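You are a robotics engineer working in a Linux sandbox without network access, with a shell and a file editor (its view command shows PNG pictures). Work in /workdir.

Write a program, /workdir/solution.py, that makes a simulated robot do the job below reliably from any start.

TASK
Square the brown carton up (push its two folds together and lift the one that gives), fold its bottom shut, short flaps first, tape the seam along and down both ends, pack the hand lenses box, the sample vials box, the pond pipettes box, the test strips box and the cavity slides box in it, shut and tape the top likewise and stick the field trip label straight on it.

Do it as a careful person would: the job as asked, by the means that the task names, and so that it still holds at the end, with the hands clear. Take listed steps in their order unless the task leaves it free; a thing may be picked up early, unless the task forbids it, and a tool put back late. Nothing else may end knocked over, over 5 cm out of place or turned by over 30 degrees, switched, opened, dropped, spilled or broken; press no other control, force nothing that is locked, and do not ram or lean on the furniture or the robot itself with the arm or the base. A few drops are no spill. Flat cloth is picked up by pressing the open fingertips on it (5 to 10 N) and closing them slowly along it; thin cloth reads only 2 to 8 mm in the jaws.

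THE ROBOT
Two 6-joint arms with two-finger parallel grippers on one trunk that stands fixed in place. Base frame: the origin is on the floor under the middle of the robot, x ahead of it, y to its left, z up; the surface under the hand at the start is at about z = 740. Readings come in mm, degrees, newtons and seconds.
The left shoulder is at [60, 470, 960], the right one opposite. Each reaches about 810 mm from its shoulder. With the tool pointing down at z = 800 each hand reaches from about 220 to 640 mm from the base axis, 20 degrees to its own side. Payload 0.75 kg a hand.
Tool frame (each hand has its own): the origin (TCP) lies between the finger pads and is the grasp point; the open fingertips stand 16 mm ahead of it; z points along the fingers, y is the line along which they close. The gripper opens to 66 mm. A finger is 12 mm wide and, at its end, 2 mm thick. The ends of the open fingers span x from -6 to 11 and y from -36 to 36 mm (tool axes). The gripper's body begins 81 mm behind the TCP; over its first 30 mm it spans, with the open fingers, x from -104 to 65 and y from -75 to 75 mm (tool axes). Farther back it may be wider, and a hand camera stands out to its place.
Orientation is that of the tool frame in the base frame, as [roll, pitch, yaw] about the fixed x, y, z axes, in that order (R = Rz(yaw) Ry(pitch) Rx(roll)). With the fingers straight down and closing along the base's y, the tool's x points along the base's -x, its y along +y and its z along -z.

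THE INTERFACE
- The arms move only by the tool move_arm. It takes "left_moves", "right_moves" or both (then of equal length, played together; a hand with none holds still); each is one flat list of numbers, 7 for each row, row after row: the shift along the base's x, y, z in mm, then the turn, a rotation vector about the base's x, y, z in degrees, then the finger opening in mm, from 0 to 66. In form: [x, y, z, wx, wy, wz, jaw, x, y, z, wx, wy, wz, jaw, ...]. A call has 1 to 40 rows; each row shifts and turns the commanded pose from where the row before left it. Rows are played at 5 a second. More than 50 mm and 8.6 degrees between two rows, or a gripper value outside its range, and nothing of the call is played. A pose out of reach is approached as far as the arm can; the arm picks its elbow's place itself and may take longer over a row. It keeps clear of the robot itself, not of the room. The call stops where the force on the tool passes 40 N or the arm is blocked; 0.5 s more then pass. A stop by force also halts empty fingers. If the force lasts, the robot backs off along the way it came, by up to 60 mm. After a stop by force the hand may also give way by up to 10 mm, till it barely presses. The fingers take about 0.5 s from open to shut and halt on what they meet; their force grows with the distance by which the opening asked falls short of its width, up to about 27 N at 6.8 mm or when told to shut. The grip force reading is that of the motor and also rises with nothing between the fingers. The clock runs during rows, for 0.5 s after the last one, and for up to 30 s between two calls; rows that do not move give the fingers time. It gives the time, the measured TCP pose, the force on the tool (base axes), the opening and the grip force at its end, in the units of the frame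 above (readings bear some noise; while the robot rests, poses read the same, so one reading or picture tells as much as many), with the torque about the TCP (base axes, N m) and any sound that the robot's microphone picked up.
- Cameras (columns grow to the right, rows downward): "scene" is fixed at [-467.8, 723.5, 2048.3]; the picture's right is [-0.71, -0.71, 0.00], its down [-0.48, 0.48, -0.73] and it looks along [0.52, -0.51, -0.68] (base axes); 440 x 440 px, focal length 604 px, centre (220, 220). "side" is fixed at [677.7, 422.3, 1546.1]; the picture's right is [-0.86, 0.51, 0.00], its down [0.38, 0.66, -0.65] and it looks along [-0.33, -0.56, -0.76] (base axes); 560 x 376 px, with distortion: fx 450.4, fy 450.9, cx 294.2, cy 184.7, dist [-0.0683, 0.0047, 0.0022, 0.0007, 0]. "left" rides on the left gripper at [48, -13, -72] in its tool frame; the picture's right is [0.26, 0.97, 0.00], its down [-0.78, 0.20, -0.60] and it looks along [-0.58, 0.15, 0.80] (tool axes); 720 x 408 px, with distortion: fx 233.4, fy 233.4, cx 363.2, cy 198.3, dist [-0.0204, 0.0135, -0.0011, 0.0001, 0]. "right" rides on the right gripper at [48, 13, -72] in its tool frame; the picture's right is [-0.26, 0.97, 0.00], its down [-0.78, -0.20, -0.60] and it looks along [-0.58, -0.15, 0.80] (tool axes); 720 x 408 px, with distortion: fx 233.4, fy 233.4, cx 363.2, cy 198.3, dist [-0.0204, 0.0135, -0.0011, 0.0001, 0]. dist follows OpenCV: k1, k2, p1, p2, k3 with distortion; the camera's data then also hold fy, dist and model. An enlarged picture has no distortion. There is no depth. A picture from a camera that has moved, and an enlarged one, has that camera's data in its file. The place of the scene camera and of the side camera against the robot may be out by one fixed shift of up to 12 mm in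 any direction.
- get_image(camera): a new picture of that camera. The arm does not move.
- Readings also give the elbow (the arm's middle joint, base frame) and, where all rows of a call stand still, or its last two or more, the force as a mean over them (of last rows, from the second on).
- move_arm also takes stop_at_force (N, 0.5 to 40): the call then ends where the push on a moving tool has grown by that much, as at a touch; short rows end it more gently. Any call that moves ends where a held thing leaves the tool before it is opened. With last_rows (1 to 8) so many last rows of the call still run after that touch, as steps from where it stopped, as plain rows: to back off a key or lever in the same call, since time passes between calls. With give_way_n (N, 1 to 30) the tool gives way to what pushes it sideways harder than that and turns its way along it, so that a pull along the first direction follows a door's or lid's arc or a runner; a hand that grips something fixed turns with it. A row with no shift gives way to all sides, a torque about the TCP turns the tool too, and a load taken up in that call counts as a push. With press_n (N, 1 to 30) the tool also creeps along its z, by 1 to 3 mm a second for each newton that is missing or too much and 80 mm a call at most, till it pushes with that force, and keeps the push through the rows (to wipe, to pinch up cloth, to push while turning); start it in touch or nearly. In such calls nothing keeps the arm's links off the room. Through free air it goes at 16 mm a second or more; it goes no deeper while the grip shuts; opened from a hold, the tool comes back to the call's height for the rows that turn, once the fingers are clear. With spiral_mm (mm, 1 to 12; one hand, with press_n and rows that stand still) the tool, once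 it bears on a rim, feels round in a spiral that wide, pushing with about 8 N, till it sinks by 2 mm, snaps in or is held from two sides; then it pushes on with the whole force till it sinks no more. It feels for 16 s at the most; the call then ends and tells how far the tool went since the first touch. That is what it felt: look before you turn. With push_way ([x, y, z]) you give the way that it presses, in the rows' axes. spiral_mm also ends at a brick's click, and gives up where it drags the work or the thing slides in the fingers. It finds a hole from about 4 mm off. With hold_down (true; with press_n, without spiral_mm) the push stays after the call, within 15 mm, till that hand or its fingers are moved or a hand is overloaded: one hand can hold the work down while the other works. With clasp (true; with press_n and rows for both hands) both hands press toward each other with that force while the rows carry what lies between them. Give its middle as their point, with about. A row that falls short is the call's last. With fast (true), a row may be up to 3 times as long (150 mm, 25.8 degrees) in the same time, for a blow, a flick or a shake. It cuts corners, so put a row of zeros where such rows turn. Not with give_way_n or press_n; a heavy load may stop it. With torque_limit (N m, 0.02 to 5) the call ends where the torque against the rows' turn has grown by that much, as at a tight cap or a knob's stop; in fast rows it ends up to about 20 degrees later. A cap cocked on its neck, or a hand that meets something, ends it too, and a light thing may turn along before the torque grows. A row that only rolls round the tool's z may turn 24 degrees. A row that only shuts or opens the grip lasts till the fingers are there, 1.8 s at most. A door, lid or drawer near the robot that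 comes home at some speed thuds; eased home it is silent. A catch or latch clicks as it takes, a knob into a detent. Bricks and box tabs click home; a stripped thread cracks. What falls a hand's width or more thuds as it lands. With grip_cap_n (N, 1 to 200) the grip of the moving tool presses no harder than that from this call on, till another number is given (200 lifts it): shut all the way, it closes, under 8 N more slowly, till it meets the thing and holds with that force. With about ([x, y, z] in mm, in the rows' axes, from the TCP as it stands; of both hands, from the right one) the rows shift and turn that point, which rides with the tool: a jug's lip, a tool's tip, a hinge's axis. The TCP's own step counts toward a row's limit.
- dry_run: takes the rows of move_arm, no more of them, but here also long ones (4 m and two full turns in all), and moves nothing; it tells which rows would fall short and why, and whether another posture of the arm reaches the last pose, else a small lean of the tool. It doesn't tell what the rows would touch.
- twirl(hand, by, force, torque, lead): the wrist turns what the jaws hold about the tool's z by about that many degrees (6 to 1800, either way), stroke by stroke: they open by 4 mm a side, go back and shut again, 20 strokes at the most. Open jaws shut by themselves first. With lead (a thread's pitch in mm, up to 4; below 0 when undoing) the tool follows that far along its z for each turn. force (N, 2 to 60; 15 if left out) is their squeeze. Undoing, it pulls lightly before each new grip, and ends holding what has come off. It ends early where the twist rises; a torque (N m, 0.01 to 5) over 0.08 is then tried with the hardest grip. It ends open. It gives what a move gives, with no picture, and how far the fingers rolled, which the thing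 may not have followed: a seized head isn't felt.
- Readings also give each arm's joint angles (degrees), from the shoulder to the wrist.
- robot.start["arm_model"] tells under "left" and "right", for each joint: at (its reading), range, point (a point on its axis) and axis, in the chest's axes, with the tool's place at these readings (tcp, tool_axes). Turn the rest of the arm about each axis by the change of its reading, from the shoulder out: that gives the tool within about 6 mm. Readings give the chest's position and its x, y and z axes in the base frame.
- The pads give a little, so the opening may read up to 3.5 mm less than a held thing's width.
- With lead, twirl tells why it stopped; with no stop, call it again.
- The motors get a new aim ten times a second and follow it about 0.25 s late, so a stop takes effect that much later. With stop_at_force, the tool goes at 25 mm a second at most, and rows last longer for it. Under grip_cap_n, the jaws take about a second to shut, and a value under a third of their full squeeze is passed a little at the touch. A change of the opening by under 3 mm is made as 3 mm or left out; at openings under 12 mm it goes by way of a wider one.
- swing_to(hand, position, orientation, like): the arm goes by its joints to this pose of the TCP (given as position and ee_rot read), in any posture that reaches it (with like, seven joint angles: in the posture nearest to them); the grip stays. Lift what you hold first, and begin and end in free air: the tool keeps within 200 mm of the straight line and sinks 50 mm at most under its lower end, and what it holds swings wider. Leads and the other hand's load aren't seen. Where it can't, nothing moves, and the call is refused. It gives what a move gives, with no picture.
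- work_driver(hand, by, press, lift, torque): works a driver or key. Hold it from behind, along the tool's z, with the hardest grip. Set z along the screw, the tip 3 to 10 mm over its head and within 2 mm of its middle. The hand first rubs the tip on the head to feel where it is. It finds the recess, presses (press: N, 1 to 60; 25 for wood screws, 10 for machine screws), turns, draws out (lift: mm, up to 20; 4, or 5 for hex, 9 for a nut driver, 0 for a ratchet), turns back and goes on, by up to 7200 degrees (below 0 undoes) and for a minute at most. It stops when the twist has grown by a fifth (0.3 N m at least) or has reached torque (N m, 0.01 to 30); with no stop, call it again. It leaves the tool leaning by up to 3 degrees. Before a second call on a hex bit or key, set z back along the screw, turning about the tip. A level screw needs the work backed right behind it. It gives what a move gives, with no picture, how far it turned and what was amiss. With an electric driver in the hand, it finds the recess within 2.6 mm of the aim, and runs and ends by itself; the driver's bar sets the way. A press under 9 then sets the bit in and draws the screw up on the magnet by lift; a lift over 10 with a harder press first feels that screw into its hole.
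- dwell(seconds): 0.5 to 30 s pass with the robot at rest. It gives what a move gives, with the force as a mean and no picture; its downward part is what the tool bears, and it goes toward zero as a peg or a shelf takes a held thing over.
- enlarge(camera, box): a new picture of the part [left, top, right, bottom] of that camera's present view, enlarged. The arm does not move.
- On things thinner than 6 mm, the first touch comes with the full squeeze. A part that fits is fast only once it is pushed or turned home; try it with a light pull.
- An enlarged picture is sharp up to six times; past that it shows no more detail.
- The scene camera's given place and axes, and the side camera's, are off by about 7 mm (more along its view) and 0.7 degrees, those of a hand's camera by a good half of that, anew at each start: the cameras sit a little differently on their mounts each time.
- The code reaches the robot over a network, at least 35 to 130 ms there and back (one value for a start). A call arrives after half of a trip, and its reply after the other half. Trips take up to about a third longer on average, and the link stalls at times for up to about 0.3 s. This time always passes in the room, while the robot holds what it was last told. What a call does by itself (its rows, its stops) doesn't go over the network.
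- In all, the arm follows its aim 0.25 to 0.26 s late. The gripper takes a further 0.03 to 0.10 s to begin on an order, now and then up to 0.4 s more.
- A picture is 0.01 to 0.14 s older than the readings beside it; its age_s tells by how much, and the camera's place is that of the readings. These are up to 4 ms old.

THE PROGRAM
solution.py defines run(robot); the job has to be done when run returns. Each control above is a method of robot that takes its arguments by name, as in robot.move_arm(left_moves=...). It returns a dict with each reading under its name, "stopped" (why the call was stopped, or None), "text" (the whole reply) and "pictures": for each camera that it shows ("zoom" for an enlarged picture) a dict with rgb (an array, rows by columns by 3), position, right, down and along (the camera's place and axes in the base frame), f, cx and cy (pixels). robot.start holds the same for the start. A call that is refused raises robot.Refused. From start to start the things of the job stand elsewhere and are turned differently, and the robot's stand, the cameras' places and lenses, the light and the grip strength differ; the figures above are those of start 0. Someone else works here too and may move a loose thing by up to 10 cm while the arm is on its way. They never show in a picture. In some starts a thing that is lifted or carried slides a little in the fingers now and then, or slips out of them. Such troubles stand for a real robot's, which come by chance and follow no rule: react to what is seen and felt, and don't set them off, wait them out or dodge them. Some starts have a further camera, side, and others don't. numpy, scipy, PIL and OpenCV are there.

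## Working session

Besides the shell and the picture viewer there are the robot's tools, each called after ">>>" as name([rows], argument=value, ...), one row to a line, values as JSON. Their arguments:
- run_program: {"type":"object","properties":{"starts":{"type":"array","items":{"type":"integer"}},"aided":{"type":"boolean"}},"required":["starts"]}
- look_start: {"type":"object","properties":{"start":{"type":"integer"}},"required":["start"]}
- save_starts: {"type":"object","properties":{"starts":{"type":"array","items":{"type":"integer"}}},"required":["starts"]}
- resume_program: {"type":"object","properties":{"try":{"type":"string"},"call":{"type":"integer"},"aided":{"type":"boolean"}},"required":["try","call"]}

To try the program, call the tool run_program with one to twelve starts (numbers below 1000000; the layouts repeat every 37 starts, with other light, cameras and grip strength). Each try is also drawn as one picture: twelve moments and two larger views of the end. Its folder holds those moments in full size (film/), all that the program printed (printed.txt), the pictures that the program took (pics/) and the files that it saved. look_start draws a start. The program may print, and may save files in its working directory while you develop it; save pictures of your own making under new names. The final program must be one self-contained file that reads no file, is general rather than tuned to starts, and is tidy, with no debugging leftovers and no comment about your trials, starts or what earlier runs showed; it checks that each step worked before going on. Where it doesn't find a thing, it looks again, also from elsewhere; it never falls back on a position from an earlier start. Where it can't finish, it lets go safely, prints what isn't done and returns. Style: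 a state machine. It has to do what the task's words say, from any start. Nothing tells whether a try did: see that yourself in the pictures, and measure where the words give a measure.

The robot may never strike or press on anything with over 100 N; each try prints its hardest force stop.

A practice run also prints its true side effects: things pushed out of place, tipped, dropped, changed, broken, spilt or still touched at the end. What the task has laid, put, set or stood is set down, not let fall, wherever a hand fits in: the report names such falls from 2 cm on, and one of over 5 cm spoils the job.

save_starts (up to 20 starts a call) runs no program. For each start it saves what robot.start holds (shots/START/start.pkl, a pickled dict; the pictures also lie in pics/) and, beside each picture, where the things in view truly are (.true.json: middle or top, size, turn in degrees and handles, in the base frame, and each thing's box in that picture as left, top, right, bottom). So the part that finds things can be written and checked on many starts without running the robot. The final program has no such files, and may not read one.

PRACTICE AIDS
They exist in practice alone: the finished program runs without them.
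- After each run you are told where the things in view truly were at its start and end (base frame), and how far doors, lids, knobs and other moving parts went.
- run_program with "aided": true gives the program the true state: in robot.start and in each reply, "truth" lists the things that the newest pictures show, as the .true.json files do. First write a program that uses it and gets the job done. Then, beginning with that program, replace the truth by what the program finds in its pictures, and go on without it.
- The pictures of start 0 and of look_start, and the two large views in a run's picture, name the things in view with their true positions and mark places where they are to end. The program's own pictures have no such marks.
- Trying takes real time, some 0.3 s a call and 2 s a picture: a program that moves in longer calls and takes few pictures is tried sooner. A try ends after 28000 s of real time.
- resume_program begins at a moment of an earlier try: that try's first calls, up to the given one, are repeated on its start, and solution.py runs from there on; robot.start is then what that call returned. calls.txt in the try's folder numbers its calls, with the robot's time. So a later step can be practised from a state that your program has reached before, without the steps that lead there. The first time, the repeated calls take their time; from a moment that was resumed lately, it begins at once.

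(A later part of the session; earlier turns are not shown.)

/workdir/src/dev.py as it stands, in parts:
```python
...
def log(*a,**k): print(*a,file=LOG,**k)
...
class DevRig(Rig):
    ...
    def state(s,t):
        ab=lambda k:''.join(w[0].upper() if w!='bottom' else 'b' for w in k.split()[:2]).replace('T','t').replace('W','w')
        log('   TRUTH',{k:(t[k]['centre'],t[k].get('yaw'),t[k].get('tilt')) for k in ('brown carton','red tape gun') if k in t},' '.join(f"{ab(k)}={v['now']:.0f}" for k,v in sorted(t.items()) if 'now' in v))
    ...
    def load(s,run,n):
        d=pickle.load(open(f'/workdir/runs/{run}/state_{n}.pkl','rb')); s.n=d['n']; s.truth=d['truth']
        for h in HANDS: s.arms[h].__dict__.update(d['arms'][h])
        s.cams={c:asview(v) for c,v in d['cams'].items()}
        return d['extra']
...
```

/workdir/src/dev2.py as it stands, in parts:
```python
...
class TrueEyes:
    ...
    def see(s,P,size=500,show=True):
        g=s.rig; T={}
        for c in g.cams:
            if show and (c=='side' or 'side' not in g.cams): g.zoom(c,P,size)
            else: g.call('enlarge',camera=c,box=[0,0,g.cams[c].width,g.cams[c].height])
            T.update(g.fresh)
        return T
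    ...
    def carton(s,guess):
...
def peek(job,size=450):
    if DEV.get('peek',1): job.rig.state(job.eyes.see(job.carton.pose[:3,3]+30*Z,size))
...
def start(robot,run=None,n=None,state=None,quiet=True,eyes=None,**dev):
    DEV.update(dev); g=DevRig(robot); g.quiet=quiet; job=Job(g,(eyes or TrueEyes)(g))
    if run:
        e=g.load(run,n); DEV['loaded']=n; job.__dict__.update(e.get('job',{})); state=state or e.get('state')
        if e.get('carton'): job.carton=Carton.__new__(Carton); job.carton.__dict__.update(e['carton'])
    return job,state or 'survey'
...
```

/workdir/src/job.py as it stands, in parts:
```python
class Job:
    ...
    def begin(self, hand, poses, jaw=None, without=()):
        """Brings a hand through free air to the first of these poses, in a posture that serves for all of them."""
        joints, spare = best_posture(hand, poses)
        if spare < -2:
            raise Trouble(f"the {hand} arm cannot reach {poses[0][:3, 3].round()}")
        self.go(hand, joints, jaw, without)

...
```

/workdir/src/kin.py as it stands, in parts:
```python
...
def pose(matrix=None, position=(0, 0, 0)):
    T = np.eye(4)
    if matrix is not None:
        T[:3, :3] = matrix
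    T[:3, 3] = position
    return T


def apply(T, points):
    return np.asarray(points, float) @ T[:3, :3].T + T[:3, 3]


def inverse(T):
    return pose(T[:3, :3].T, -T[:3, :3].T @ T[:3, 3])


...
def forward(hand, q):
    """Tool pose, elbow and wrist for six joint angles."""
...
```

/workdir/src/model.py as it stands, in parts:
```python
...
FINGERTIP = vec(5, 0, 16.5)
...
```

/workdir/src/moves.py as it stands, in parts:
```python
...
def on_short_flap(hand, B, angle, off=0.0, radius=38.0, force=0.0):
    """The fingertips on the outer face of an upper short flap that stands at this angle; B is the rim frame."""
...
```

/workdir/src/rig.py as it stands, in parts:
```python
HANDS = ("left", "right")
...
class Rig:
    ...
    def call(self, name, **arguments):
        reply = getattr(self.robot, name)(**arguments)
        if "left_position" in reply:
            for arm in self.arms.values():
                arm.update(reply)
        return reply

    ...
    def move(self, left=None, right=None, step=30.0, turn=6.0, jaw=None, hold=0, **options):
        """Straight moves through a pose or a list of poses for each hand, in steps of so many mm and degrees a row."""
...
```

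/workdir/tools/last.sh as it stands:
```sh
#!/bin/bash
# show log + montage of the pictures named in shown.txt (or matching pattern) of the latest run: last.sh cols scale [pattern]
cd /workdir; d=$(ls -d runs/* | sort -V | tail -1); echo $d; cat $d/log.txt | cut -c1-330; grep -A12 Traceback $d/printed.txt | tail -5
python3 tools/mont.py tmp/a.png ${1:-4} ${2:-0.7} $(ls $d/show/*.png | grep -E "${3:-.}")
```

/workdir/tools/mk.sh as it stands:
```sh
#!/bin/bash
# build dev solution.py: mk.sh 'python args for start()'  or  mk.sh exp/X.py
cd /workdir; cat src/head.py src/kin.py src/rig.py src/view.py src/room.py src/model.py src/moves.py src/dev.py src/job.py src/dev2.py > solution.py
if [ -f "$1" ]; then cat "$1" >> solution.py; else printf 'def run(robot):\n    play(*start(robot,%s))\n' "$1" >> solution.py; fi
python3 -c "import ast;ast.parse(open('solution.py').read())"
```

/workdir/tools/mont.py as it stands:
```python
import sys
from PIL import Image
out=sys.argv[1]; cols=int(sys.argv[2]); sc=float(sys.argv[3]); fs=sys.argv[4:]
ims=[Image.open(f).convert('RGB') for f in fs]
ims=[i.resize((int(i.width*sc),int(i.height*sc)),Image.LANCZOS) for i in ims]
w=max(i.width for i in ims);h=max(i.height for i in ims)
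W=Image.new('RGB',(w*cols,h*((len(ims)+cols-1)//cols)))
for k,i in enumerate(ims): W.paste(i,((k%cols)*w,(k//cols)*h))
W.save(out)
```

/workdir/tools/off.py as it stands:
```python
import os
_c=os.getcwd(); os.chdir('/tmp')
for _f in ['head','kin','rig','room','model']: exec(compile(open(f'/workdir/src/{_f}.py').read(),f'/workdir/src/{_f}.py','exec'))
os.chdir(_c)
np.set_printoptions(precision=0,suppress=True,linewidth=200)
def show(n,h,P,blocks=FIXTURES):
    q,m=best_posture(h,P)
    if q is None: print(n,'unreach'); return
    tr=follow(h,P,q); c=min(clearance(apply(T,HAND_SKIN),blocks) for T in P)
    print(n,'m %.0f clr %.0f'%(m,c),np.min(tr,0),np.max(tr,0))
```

>>> resume_program(try="011_start8", call=31, aided=true)

```text
start 8: the program ran to its end; ended at 129 s after 54 calls; force stops 0; side effects: none; picture: runs/057_start8/film.png
truly, at the start (base frame, mm): brown carton middle [390.0, -133.0, 743.0], turned -90.0 degrees; hand lenses box middle [283.0, 62.0, 756.0], turned -134.0 degrees; brown carton inside top [350.0, -133.0, 815.0], turned -90.0 degrees; sample vials box middle [438.0, 75.0, 757.0], turned 179.0 degrees; pond pipettes box middle [421.0, 240.0, 754.0], turned -88.0 degrees; test strips box middle [286.0, 250.0, 753.0], turned -109.0 degrees; cavity slides box middle [590.0, 115.0, 751.0], turned 120.0 degrees; field trip label middle [598.0, -108.0, 815.0], turned -90.0 degrees; brown carton back wall middle [390.0, -273.0, 752.0], turned to 178.0 degrees (shut 90.0, open 0.0); brown carton back top flap middle [471.0, -273.0, 752.0], turned to 0.0 degrees (shut 90.0, open 0.0); brown carton front top flap middle [471.0, -133.0, 743.0], turned to 0.0 degrees (shut 90.0, open 0.0); brown carton left wall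 middle [390.0, -98.0, 750.0], turned to 2.0 degrees (shut 90.0, open 0.0); brown carton back bottom flap middle [309.0, -273.0, 752.0], turned to 0.0 degrees (shut 90.0, open 0.0); brown carton left top flap middle [467.0, -98.0, 750.0], turned to 0.0 degrees (shut 90.0, open 0.0); brown carton front bottom flap middle [309.0, -133.0, 743.0], turned to 0.0 degrees (shut 90.0, open 0.0); brown carton left bottom flap middle [313.0, -98.0, 750.0], turned to 0.0 degrees (shut 90.0, open 0.0)
truly, at the end (base frame, mm): brown carton middle [259.0, -182.0, 858.0], turned -40.0 degrees; hand lenses box middle [283.0, 62.0, 756.0], turned -134.0 degrees; brown carton inside top [306.0, -128.0, 898.0], turned -40.0 degrees; sample vials box middle [438.0, 75.0, 757.0], turned 179.0 degrees; pond pipettes box middle [421.0, 240.0, 754.0], turned -88.0 degrees; test strips box middle [286.0, 250.0, 753.0], turned -109.0 degrees; cavity slides box middle [590.0, 115.0, 751.0], turned 120.0 degrees; field trip label middle [598.0, -108.0, 815.0], turned -90.0 degrees; brown carton back bottom flap middle [392.0, -126.0, 939.0], turned to -1.4 degrees (shut 90.0, open 0.0); brown carton left bottom flap middle [245.0, -85.0, 935.0], turned to 1.0 degrees (shut 90.0, open 0.0); brown carton front bottom flap middle [259.0, -183.0, 939.0], turned to -1.4 degrees (shut 90.0, open 0.0); brown carton right bottom flap middle [406.0, -223.0, 935.0], turned to 1.3 degrees (shut 90.0, open 0.0); brown carton back wall middle [391.0, -126.0, 858.0], turned to 117.3 degrees (shut 90.0, open 0.0); brown carton left wall middle [245.0, -85.0, 858.0], turned to 62.7 degrees (shut 90.0, open 0.0); brown carton right wall middle [406.0, -224.0, 858.0], turned to 62.7 degrees (shut 90.0, open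 0.0); brown carton left top flap middle [245.0, -85.0, 781.0], turned to -0.0 degrees (shut 90.0, open 0.0)
truly, parts that move: brown carton back wall turns from 90 (shut) to 0 (open) degrees: 178 at the start, 45 to 178 on the way, 117.3 at the end; brown carton back top flap turns from 90 (shut) to 0 (open) degrees: 0 at the start, 0 to 0 on the way, -0 at the end; brown carton front top flap turns from 90 (shut) to 0 (open) degrees: 0 at the start, 0 to 0.2 on the way, 0.2 at the end; brown carton left wall turns from 90 (shut) to 0 (open) degrees: 2 at the start, 2 to 135 on the way, 62.7 at the end; brown carton back bottom flap turns from 90 (shut) to 0 (open) degrees: 0 at the start, -1.4 to 0 on the way, -1.4 at the end; brown carton left top flap turns from 90 (shut) to 0 (open) degrees: 0 at the start, 0 to 0 on the way, -0 at the end; brown carton front bottom flap turns from 90 (shut) to 0 (open) degrees: 0 at the start, -1.4 to 0.1 on the way, -1.4 at the end; brown carton left bottom flap turns from 90 (shut) to 0 (open) degrees: 0 at the start, 0 to 1.5 on the way, 1 at the end
```

```bash
cd /workdir; tools/last.sh 5 0.55
```

```text
runs/057_start8
== survey 31
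   TRUTH {'brown carton': ([390.0, -133.0, 743.0], -90.0, 0), 'red tape gun': ([439.0, -519.0, 769.0], 10.0, 0)} Bb=0 Bt=0 Bw=178
   CARTON lying [ 390. -203.  -90.] open 2.0 res [0.5 0.1 0.1] dz 0.1
== open_carton 37
SAVED 37
level {'left': np.float64(0.6608924944803221), 'right': np.float64(1.7107767582950828)}
span 349.4640664668065 349.37629038491184
span 346.7090837680781
span 336.7250751861004
   TRUTH {'brown carton': ([392.0, -135.0, 744.0], -90.0, 0)} Bb=0 Bt=0 Bw=148 Fb=0 Lb=0 Lt=0 Lw=32 Rb=-0 Rt=-0
   TRUTH {'brown carton': ([391.0, -139.0, 744.0], -92.0, 1)} Bb=0 Bt=0 Bw=93 Fb=0 Lb=0 Lt=0 Lw=87 Rb=-0 Rt=-0 Rw=87
   TRUTH {'brown carton': ([392.0, -144.0, 743.0], -91.0, 0)} Bb=0 Bt=0 Bw=45 Lb=0 Lw=135 Rb=-0 Rt=-0 Rw=135
   TRUTH {'brown carton': ([389.0, -133.0, 743.0], -92.0, 0)} Bb=0 Bt=0 Bw=103 Fb=0 Lb=0 Lt=0 Lw=77 Rb=-0 Rt=-0 Rw=77
   CARTON lying [ 388.5 -148.4  -92.1] open 77.3 res [1.2 0.5 0.4] dz 0.2
== stand_bottom_up 61
SAVED 61
   TRUTH {'brown carton': ([253.0, -160.0, 862.0], -90.0, 89)} Bb=0 Bw=90 Lb=0 Lt=0 Lw=90 Rb=-0 Rt=-0 Rw=90
   TRUTH {'brown carton': ([252.0, -160.0, 858.0], -90.0, 90)} Bb=0 Bw=90 Lb=0 Lt=0 Lw=90 Rb=-0 Rt=-0 Rw=90
   CARTON bottom up [ 324.3 -160.2  -90.3] open 89.9 res [0.3 0.3 1. ] dz -0.4
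== fold_short_flaps 73
SAVED 73
   TRUTH {'brown carton': ([266.0, -157.0, 858.0], -39.0, 90)} Bb=-1 Bw=144 Fb=-1 Lb=2 Lt=0 Lw=36 Rb=2 Rw=36
   TRUTH {'brown carton': ([259.0, -182.0, 858.0], -40.0, 90)} Bb=-1 Bw=117 Fb=-1 Lb=1 Lt=-0 Lw=63 Rb=1 Rw=63
   CARTON bottom up [ 325.4 -154.3  -40.3] open 62.7 res [0.5 0.5 1. ] dz -0.3
== fold_long_flaps 82
SAVED 82
TROUBLE the left arm cannot reach [ 207. -199. 1033.]
   TRUTH {'brown carton': ([259.0, -182.0, 858.0], -40.0, 90)} Bb=-1 Bw=117 Fb=-1 Lb=1 Lt=-0 Lw=63 Rb=1 Rw=63
```

```bash
cd /workdir; cat runs/057_start8/calls.txt | tail -12 | cut -c1-200; ls runs/057_start8/film; python3 - <<'E'
exec(open('/workdir/tools/off.py').read()); import pickle
J=pickle.load(open('/workdir/runs/057_start8/jlog.pkl','rb'))
for h,sent,read,F,tq in J[-8:]: print(h,forward(h,sent)[0][:3,3],forward(h,read)[0][:3,3],F)
E
python3 tools/mont.py tmp/a.png 3 0.7 $(ls runs/057_start8/film/* | tail -3) $(ls runs/057_start8/show/* | tail -4|head -3)
```

```text
74 110.6 s move_arm
75 117.0 s move_arm
76 118.4 s move_arm
77 122.8 s move_arm
78 122.8 s enlarge
79 122.9 s enlarge
80 125.3 s move_arm
81 125.4 s enlarge
82 125.5 s enlarge
83 129.3 s move_arm
84 129.4 s enlarge
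85 129.4 s enlarge
00_0s.png
01_15s.png
02_21s.png
03_34s.png
04_53s.png
05_59s.png
06_71s.png
07_78s.png
08_90s.png
09_111s.png
10_117s.png
11_129s.png
right [ 329. -328.  958.] [ 329. -329.  953.] [ 7. -3. -4.]
left [318. -34. 946.] [315. -28. 936.] [-5.  7.  2.]
right [ 331. -291.  960.] [ 330. -291.  954.] [ 6. -1. -4.]
left [324. -85. 897.] [325. -86. 907.] [-5. 11. 11.]
right [ 330. -238.  901.] [ 336. -234.  915.] [-4. -5. 24.]
left [ 321.  -49. 1012.] [320. -50. 993.] [  6. -10.  -1.]
right [ 330. -271. 1016.] [ 326. -270. 1006.] [ 1.  1. -5.]
right [ 351. -122. 1019.] [ 350. -122. 1012.] [-8. -9. -4.]
```

View /workdir/tmp/a.png

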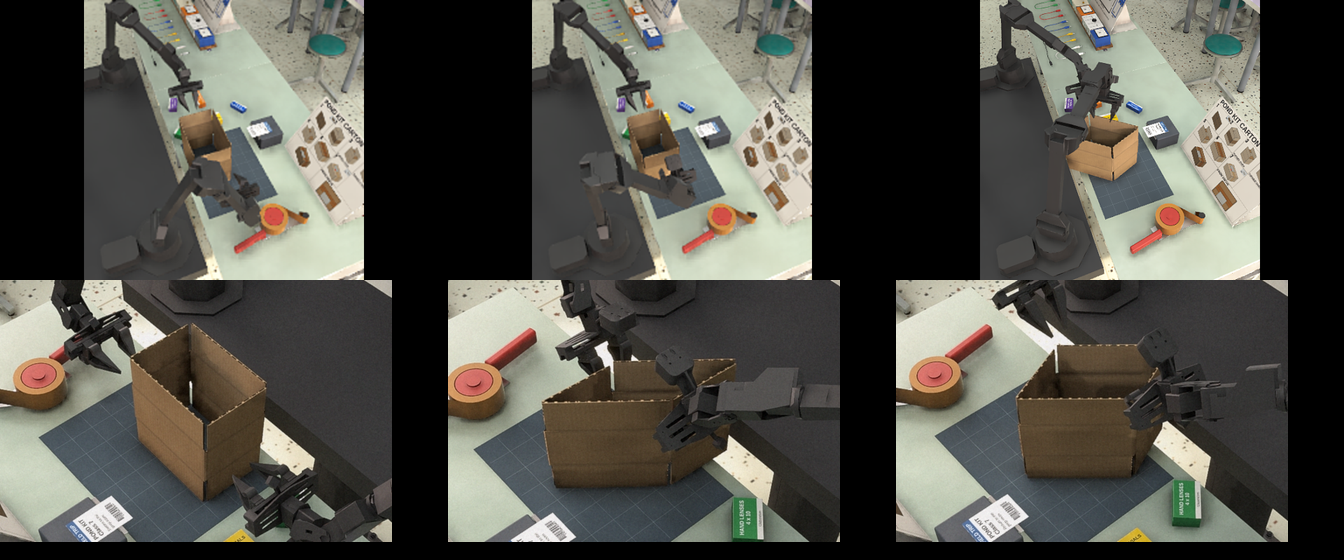

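```bash
cd /workdir; cat > exp/f1.py <<'E'
def run(robot):
    job,_=start(robot,'057_start8',73); rig=job.rig; B=job.carton.rim
    for hand in HANDS: job.begin(hand,[on_short_flap(hand,B,0,45)],30.0)
    rig.move(**{h:on_short_flap(h,B,0,8) for h in HANDS},step=15,hold=1)
    for a in (0,10,20,30,45):
        rig.move(**{h:on_short_flap(h,B,a,force=4) for h in HANDS},step=5,hold=1)
        log(a,*[(apply(inverse(B)@rig.arms[h].pose,FINGERTIP),apply(inverse(B)@rig.arms[h].goal,FINGERTIP)) for h in HANDS]); peek(job,350)
E
tools/mk.sh exp/f1.py
```

```text
(no output)
```

>>> resume_program(try="057_start8", call=42, aided=true)

```text
start 8: the program crashed; ended at 65 s after 1 calls; force stops 1, the hardest at 40 N; side effects: pond lenses is still touched; picture: runs/058_start8/film.png
truly, at the start (base frame, mm): brown carton middle [390.0, -133.0, 743.0], turned -90.0 degrees; hand lenses box middle [283.0, 62.0, 756.0], turned -134.0 degrees; brown carton inside top [350.0, -133.0, 815.0], turned -90.0 degrees; sample vials box middle [438.0, 75.0, 757.0], turned 179.0 degrees; pond pipettes box middle [421.0, 240.0, 754.0], turned -88.0 degrees; test strips box middle [286.0, 250.0, 753.0], turned -109.0 degrees; cavity slides box middle [590.0, 115.0, 751.0], turned 120.0 degrees; field trip label middle [598.0, -108.0, 815.0], turned -90.0 degrees; brown carton back wall middle [390.0, -273.0, 752.0], turned to 178.0 degrees (shut 90.0, open 0.0); brown carton back top flap middle [471.0, -273.0, 752.0], turned to 0.0 degrees (shut 90.0, open 0.0); brown carton front top flap middle [471.0, -133.0, 743.0], turned to 0.0 degrees (shut 90.0, open 0.0); brown carton left wall middle [390.0, -98.0, 750.0], turned to 2.0 degrees (shut 90.0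, open 0.0); brown carton back bottom flap middle [309.0, -273.0, 752.0], turned to 0.0 degrees (shut 90.0, open 0.0); brown carton left top flap middle [467.0, -98.0, 750.0], turned to 0.0 degrees (shut 90.0, open 0.0); brown carton front bottom flap middle [309.0, -133.0, 743.0], turned to 0.0 degrees (shut 90.0, open 0.0); brown carton left bottom flap middle [313.0, -98.0, 750.0], turned to 0.0 degrees (shut 90.0, open 0.0)
truly, at the end (base frame, mm): brown carton middle [390.0, -133.0, 743.0], turned -90.0 degrees; hand lenses box middle [344.0, 59.0, 756.0], turned -154.0 degrees; brown carton inside top [350.0, -133.0, 815.0], turned -90.0 degrees; sample vials box middle [438.0, 75.0, 757.0], turned 179.0 degrees; pond pipettes box middle [421.0, 240.0, 754.0], turned -88.0 degrees; test strips box middle [286.0, 250.0, 753.0], turned -109.0 degrees; cavity slides box middle [590.0, 115.0, 751.0], turned 120.0 degrees; field trip label middle [598.0, -108.0, 815.0], turned -90.0 degrees; brown carton right wall middle [390.0, -308.0, 746.0], turned to 2.0 degrees (shut 90.0, open 0.0); brown carton right bottom flap middle [313.0, -308.0, 746.0], turned to -0.0 degrees (shut 90.0, open 0.0); brown carton back wall middle [390.0, -273.0, 752.0], turned to 178.0 degrees (shut 90.0, open 0.0); brown carton back bottom flap middle [309.0, -273.0, 752.0], turned to 0.0 degrees (shut 90.0, open 0.0); brown carton left wall middle [390.0, -98.0, 750.0], turned to 2.0 degrees (shut 90.0, open 0.0); brown carton left bottom flap middle [313.0, -98.0, 750.0], turned to 0.0 degrees (shut 90.0, open 0.0); brown carton right top flap middle [467.0, -308.0, 746.0], turned to -0.0 degrees (shut 90.0, open 0.0); brown carton back top flap middle [471.0, -273.0, 752.0], turned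 to 0.0 degrees (shut 90.0, open 0.0)
truly, parts that move: brown carton back wall turns from 90 (shut) to 0 (open) degrees: 178 at the start, 178 to 178 on the way, 178 at the end; brown carton back top flap turns from 90 (shut) to 0 (open) degrees: 0 at the start, 0 to 0 on the way, 0 at the end; brown carton front top flap turns from 90 (shut) to 0 (open) degrees: 0 at the start, 0 to 0 on the way, 0 at the end; brown carton left wall turns from 90 (shut) to 0 (open) degrees: 2 at the start, 2 to 2 on the way, 2 at the end; brown carton back bottom flap turns from 90 (shut) to 0 (open) degrees: 0 at the start, 0 to 0 on the way, 0 at the end; brown carton left top flap turns from 90 (shut) to 0 (open) degrees: 0 at the start, 0 to 0 on the way, 0 at the end; brown carton front bottom flap turns from 90 (shut) to 0 (open) degrees: 0 at the start, 0 to 0 on the way, 0 at the end; brown carton left bottom flap turns from 90 (shut) to 0 (open) degrees: 0 at the start, 0 to 0 on the way, 0 at the end
Traceback (most recent call last):
  File "solution.py", line 1065, in run
    for hand in HANDS: job.begin(hand,[on_short_flap(hand,B,0,45)],30.0)
                       ~~~~~~~~~^^^^^^^^^^^^^^^^^^^^^^^^^^^^^^^^^^^^^^^^
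  File "solution.py", line 835, in begin
    self.go(hand, joints, jaw, without)
    ~~~~~~~^^^^^^^^^^^^^^^^^^^^^^^^^^^^
  File "solution.py", line 828, in go
    raise Trouble(f"the {hand} arm was held up on its way ({why})")
<run_path>.Trouble: the left arm was held up on its way (stopped in row 19 (left hand): the force on the tool passed its limit at 40 N (the readings are from after the stop); the commanded pose is now the measured one)
```

>>> resume_program(try="057_start8", call=73, aided=true)

```text
start 8: the program ran to its end; ended at 125 s after 18 calls; force stops 0; side effects: pond box left bottom is still touched; pond box front bottom is still touched; pond box right bottom is still touched; picture: runs/059_start8/film.png
truly, at the start (base frame, mm): brown carton middle [390.0, -133.0, 743.0], turned -90.0 degrees; hand lenses box middle [283.0, 62.0, 756.0], turned -134.0 degrees; brown carton inside top [350.0, -133.0, 815.0], turned -90.0 degrees; sample vials box middle [438.0, 75.0, 757.0], turned 179.0 degrees; pond pipettes box middle [421.0, 240.0, 754.0], turned -88.0 degrees; test strips box middle [286.0, 250.0, 753.0], turned -109.0 degrees; cavity slides box middle [590.0, 115.0, 751.0], turned 120.0 degrees; field trip label middle [598.0, -108.0, 815.0], turned -90.0 degrees; brown carton back wall middle [390.0, -273.0, 752.0], turned to 178.0 degrees (shut 90.0, open 0.0); brown carton back top flap middle [471.0, -273.0, 752.0], turned to 0.0 degrees (shut 90.0, open 0.0); brown carton front top flap middle [471.0, -133.0, 743.0], turned to 0.0 degrees (shut 90.0, open 0.0); brown carton left wall middle [390.0, -98.0, 750.0], turned to 2.0 degrees (shut 90.0, open 0.0); brown carton back bottom flap middle [309.0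, -273.0, 752.0], turned to 0.0 degrees (shut 90.0, open 0.0); brown carton left top flap middle [467.0, -98.0, 750.0], turned to 0.0 degrees (shut 90.0, open 0.0); brown carton front bottom flap middle [309.0, -133.0, 743.0], turned to 0.0 degrees (shut 90.0, open 0.0); brown carton left bottom flap middle [313.0, -98.0, 750.0], turned to 0.0 degrees (shut 90.0, open 0.0)
truly, at the end (base frame, mm): brown carton middle [271.0, -162.0, 858.0], turned -49.0 degrees; hand lenses box middle [283.0, 62.0, 756.0], turned -134.0 degrees; brown carton inside top [326.0, -115.0, 898.0], turned -49.0 degrees; sample vials box middle [438.0, 75.0, 757.0], turned 179.0 degrees; pond pipettes box middle [421.0, 240.0, 754.0], turned -88.0 degrees; test strips box middle [286.0, 250.0, 753.0], turned -109.0 degrees; cavity slides box middle [590.0, 115.0, 751.0], turned 120.0 degrees; field trip label middle [598.0, -108.0, 815.0], turned -90.0 degrees; brown carton left bottom flap middle [274.0, -82.0, 935.0], turned to 2.3 degrees (shut 90.0, open 0.0); brown carton right bottom flap middle [411.0, -242.0, 935.0], turned to 3.2 degrees (shut 90.0, open 0.0); brown carton left wall middle [274.0, -80.0, 858.0], turned to 48.1 degrees (shut 90.0, open 0.0); brown carton front bottom flap middle [271.0, -162.0, 939.0], turned to -0.7 degrees (shut 90.0, open 0.0); brown carton right wall middle [411.0, -244.0, 858.0], turned to 48.1 degrees (shut 90.0, open 0.0); brown carton back bottom flap middle [414.0, -162.0, 939.0], turned to 0.0 degrees (shut 90.0, open 0.0); brown carton back wall middle [414.0, -162.0, 858.0], turned to 131.9 degrees (shut 90.0, open 0.0); brown carton left top flap middle [274.0, -80.0, 781.0], turned to 0.0 degrees (shut 90.0, open 0.0)
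truly, parts that move: brown carton back wall turns from 90 (shut) to 0 (open) degrees: 178 at the start, 45 to 178 on the way, 131.9 at the end; brown carton back top flap turns from 90 (shut) to 0 (open) degrees: 0 at the start, 0 to 0 on the way, -0 at the end; brown carton front top flap turns from 90 (shut) to 0 (open) degrees: 0 at the start, 0 to 0 on the way, 0 at the end; brown carton left wall turns from 90 (shut) to 0 (open) degrees: 2 at the start, 2 to 135 on the way, 48.1 at the end; brown carton back bottom flap turns from 90 (shut) to 0 (open) degrees: 0 at the start, 0 to 0 on the way, 0 at the end; brown carton left top flap turns from 90 (shut) to 0 (open) degrees: 0 at the start, 0 to 0 on the way, 0 at the end; brown carton front bottom flap turns from 90 (shut) to 0 (open) degrees: 0 at the start, -0.7 to 0.1 on the way, -0.7 at the end; brown carton left bottom flap turns from 90 (shut) to 0 (open) degrees: 0 at the start, 0 to 3.1 on the way, 2.3 at the end
```

```bash
cd /workdir; tools/last.sh 5 0.55
```

```text
runs/059_start8
0 (array([-108.1,   -5.3,   31.5]), array([-104.7,   -6.6,   35.5])) (array([105.9,  -1.4,  35. ]), array([105.2,  -2.4,  34.6]))
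   TRUTH {'brown carton': ([265.0, -158.0, 858.0], -80.0, 90)} Bb=0 Fb=0 Lb=3 Lt=0 Lw=79 Rb=3 Rt=-0 Rw=79
10 (array([-101. ,   -5.2,   30.3]), array([-98.4,  -6.8,  34. ])) (array([99.3, -2. , 32.8]), array([98.7, -2.7, 34. ]))
   TRUTH {'brown carton': ([277.0, -159.0, 858.0], -67.0, 90)} Bb=0 Bw=114 Fb=0 Lb=3 Lt=0 Lw=66 Rb=3 Rw=66
20 (array([-94. ,  -5.6,  28.3]), array([-92.4,  -6.7,  31.3])) (array([92.1, -1.4, 32.1]), array([92.5, -2.8, 32.1]))
   TRUTH {'brown carton': ([282.0, -162.0, 858.0], -59.0, 90)} Bb=0 Bw=121 Fb=0 Lb=2 Lt=0 Lw=59 Rb=2 Rw=59
30 (array([-89. ,  -4.6,  25. ]), array([-86.8,  -6.4,  27.5])) (array([87.8,  0.3, 30.6]), array([86.7, -2.9, 29.2]))
   TRUTH {'brown carton': ([279.0, -162.0, 858.0], -55.0, 90)} Bb=0 Bw=125 Fb=-0 Lb=2 Lt=0 Lw=55 Rb=2 Rw=55
45 (array([-82.9,  -4. ,  16.4]), array([-79.6,  -5.6,  20. ])) (array([80.1,  0.9, 25.7]), array([79.3, -2.8, 22.8]))
   TRUTH {'brown carton': ([271.0, -162.0, 858.0], -49.0, 90)} Bb=0 Bw=132 Fb=-1 Lb=2 Lt=0 Lw=48 Rb=3 Rw=48
```

```bash
cd /workdir
cat > exp/f1.py <<'E'
def run(robot):
    job,_=start(robot,'057_start8',73); rig=job.rig
    for t in (1,2,4,8):
        rig.call('dwell',seconds=t); rig.state(job.eyes.see(job.carton.pose[:3,3],show=False))
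E
tools/mk.sh exp/f1.py
```

```text
(no output)
```

>>> resume_program(try="057_start8", call=73, aided=true)

```text
start 8: the program ran to its end; ended at 122 s after 12 calls; force stops 0; side effects: none; picture: runs/060_start8/film.png
truly, at the start (base frame, mm): brown carton middle [390.0, -133.0, 743.0], turned -90.0 degrees; hand lenses box middle [283.0, 62.0, 756.0], turned -134.0 degrees; brown carton inside top [350.0, -133.0, 815.0], turned -90.0 degrees; sample vials box middle [438.0, 75.0, 757.0], turned 179.0 degrees; pond pipettes box middle [421.0, 240.0, 754.0], turned -88.0 degrees; test strips box middle [286.0, 250.0, 753.0], turned -109.0 degrees; cavity slides box middle [590.0, 115.0, 751.0], turned 120.0 degrees; field trip label middle [598.0, -108.0, 815.0], turned -90.0 degrees; brown carton back wall middle [390.0, -273.0, 752.0], turned to 178.0 degrees (shut 90.0, open 0.0); brown carton back top flap middle [471.0, -273.0, 752.0], turned to 0.0 degrees (shut 90.0, open 0.0); brown carton front top flap middle [471.0, -133.0, 743.0], turned to 0.0 degrees (shut 90.0, open 0.0); brown carton left wall middle [390.0, -98.0, 750.0], turned to 2.0 degrees (shut 90.0, open 0.0); brown carton back bottom flap middle [309.0, -273.0, 752.0], turned to 0.0 degrees (shut 90.0, open 0.0); brown carton left top flap middle [467.0, -98.0, 750.0], turned to 0.0 degrees (shut 90.0, open 0.0); brown carton front bottom flap middle [309.0, -133.0, 743.0], turned to 0.0 degrees (shut 90.0, open 0.0); brown carton left bottom flap middle [313.0, -98.0, 750.0], turned to 0.0 degrees (shut 90.0, open 0.0)
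truly, at the end (base frame, mm): brown carton middle [252.0, -160.0, 858.0], turned -90.0 degrees; hand lenses box middle [283.0, 62.0, 756.0], turned -134.0 degrees; brown carton inside top [324.0, -160.0, 898.0], turned -90.0 degrees; sample vials box middle [438.0, 75.0, 757.0], turned 179.0 degrees; pond pipettes box middle [421.0, 240.0, 754.0], turned -88.0 degrees; test strips box middle [286.0, 250.0, 753.0], turned -109.0 degrees; cavity slides box middle [590.0, 115.0, 751.0], turned 120.0 degrees; field trip label middle [598.0, -108.0, 815.0], turned -90.0 degrees; brown carton right wall middle [324.0, -267.0, 858.0], turned to 89.9 degrees (shut 90.0, open 0.0); brown carton left wall middle [325.0, -53.0, 858.0], turned to 89.9 degrees (shut 90.0, open 0.0); brown carton right bottom flap middle [324.0, -267.0, 935.0], turned to -0.0 degrees (shut 90.0, open 0.0); brown carton left bottom flap middle [325.0, -53.0, 935.0], turned to 0.0 degrees (shut 90.0, open 0.0); brown carton left top flap middle [325.0, -53.0, 781.0], turned to 0.0 degrees (shut 90.0, open 0.0); brown carton right top flap middle [324.0, -267.0, 781.0], turned to -0.0 degrees (shut 90.0, open 0.0); brown carton back wall middle [396.0, -161.0, 858.0], turned to 90.1 degrees (shut 90.0, open 0.0); brown carton back bottom flap middle [396.0, -161.0, 939.0], turned to 0.0 degrees (shut 90.0, open 0.0)
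truly, parts that move: brown carton back wall turns from 90 (shut) to 0 (open) degrees: 178 at the start, 90.1 to 178 on the way, 90.1 at the end; brown carton back top flap turns from 90 (shut) to 0 (open) degrees: 0 at the start, 0 to 0 on the way, 0 at the end; brown carton front top flap turns from 90 (shut) to 0 (open) degrees: 0 at the start, 0 to 0 on the way, 0 at the end; brown carton left wall turns from 90 (shut) to 0 (open) degrees: 2 at the start, 2 to 89.9 on the way, 89.9 at the end; brown carton back bottom flap turns from 90 (shut) to 0 (open) degrees: 0 at the start, 0 to 0 on the way, 0 at the end; brown carton left top flap turns from 90 (shut) to 0 (open) degrees: 0 at the start, 0 to 0 on the way, 0 at the end; brown carton front bottom flap turns from 90 (shut) to 0 (open) degrees: 0 at the start, 0 to 0 on the way, 0 at the end; brown carton left bottom flap turns from 90 (shut) to 0 (open) degrees: 0 at the start, 0 to 0 on the way, 0 at the end
```

```bash
cd /workdir; tools/last.sh 5 0.55 2>/dev/null
```

```text
runs/060_start8
   TRUTH {'brown carton': ([252.0, -160.0, 858.0], -90.0, 90)} Bb=0 Bw=90 Lb=0 Lt=0 Lw=90 Rb=-0 Rt=-0 Rw=90
   TRUTH {'brown carton': ([252.0, -160.0, 858.0], -90.0, 90)} Bb=0 Bw=90 Lb=0 Lt=0 Lw=90 Rb=-0 Rt=-0 Rw=90
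   TRUTH {'brown carton': ([252.0, -160.0, 858.0], -90.0, 90)} Bb=0 Bw=90 Lb=0 Lt=0 Lw=90 Rb=-0 Rt=-0 Rw=90
   TRUTH {'brown carton': ([252.0, -160.0, 858.0], -90.0, 90)} Bb=0 Bw=90 Lb=0 Lt=0 Lw=90 Rb=-0 Rt=-0 Rw=90
```

```bash
cd /workdir; wc -l src/*.py; ls runs | tail -5
```

```text
   56 src/dev.py
   69 src/dev2.py
  107 src/dev_motion.py
    3 src/head.py
  197 src/job.py
  188 src/kin.py
   71 src/model.py
   89 src/moves.py
  169 src/rig.py
   89 src/room.py
  131 src/view.py
 1169 total
056_start28
057_start8
058_start8
059_start8
060_start8
```

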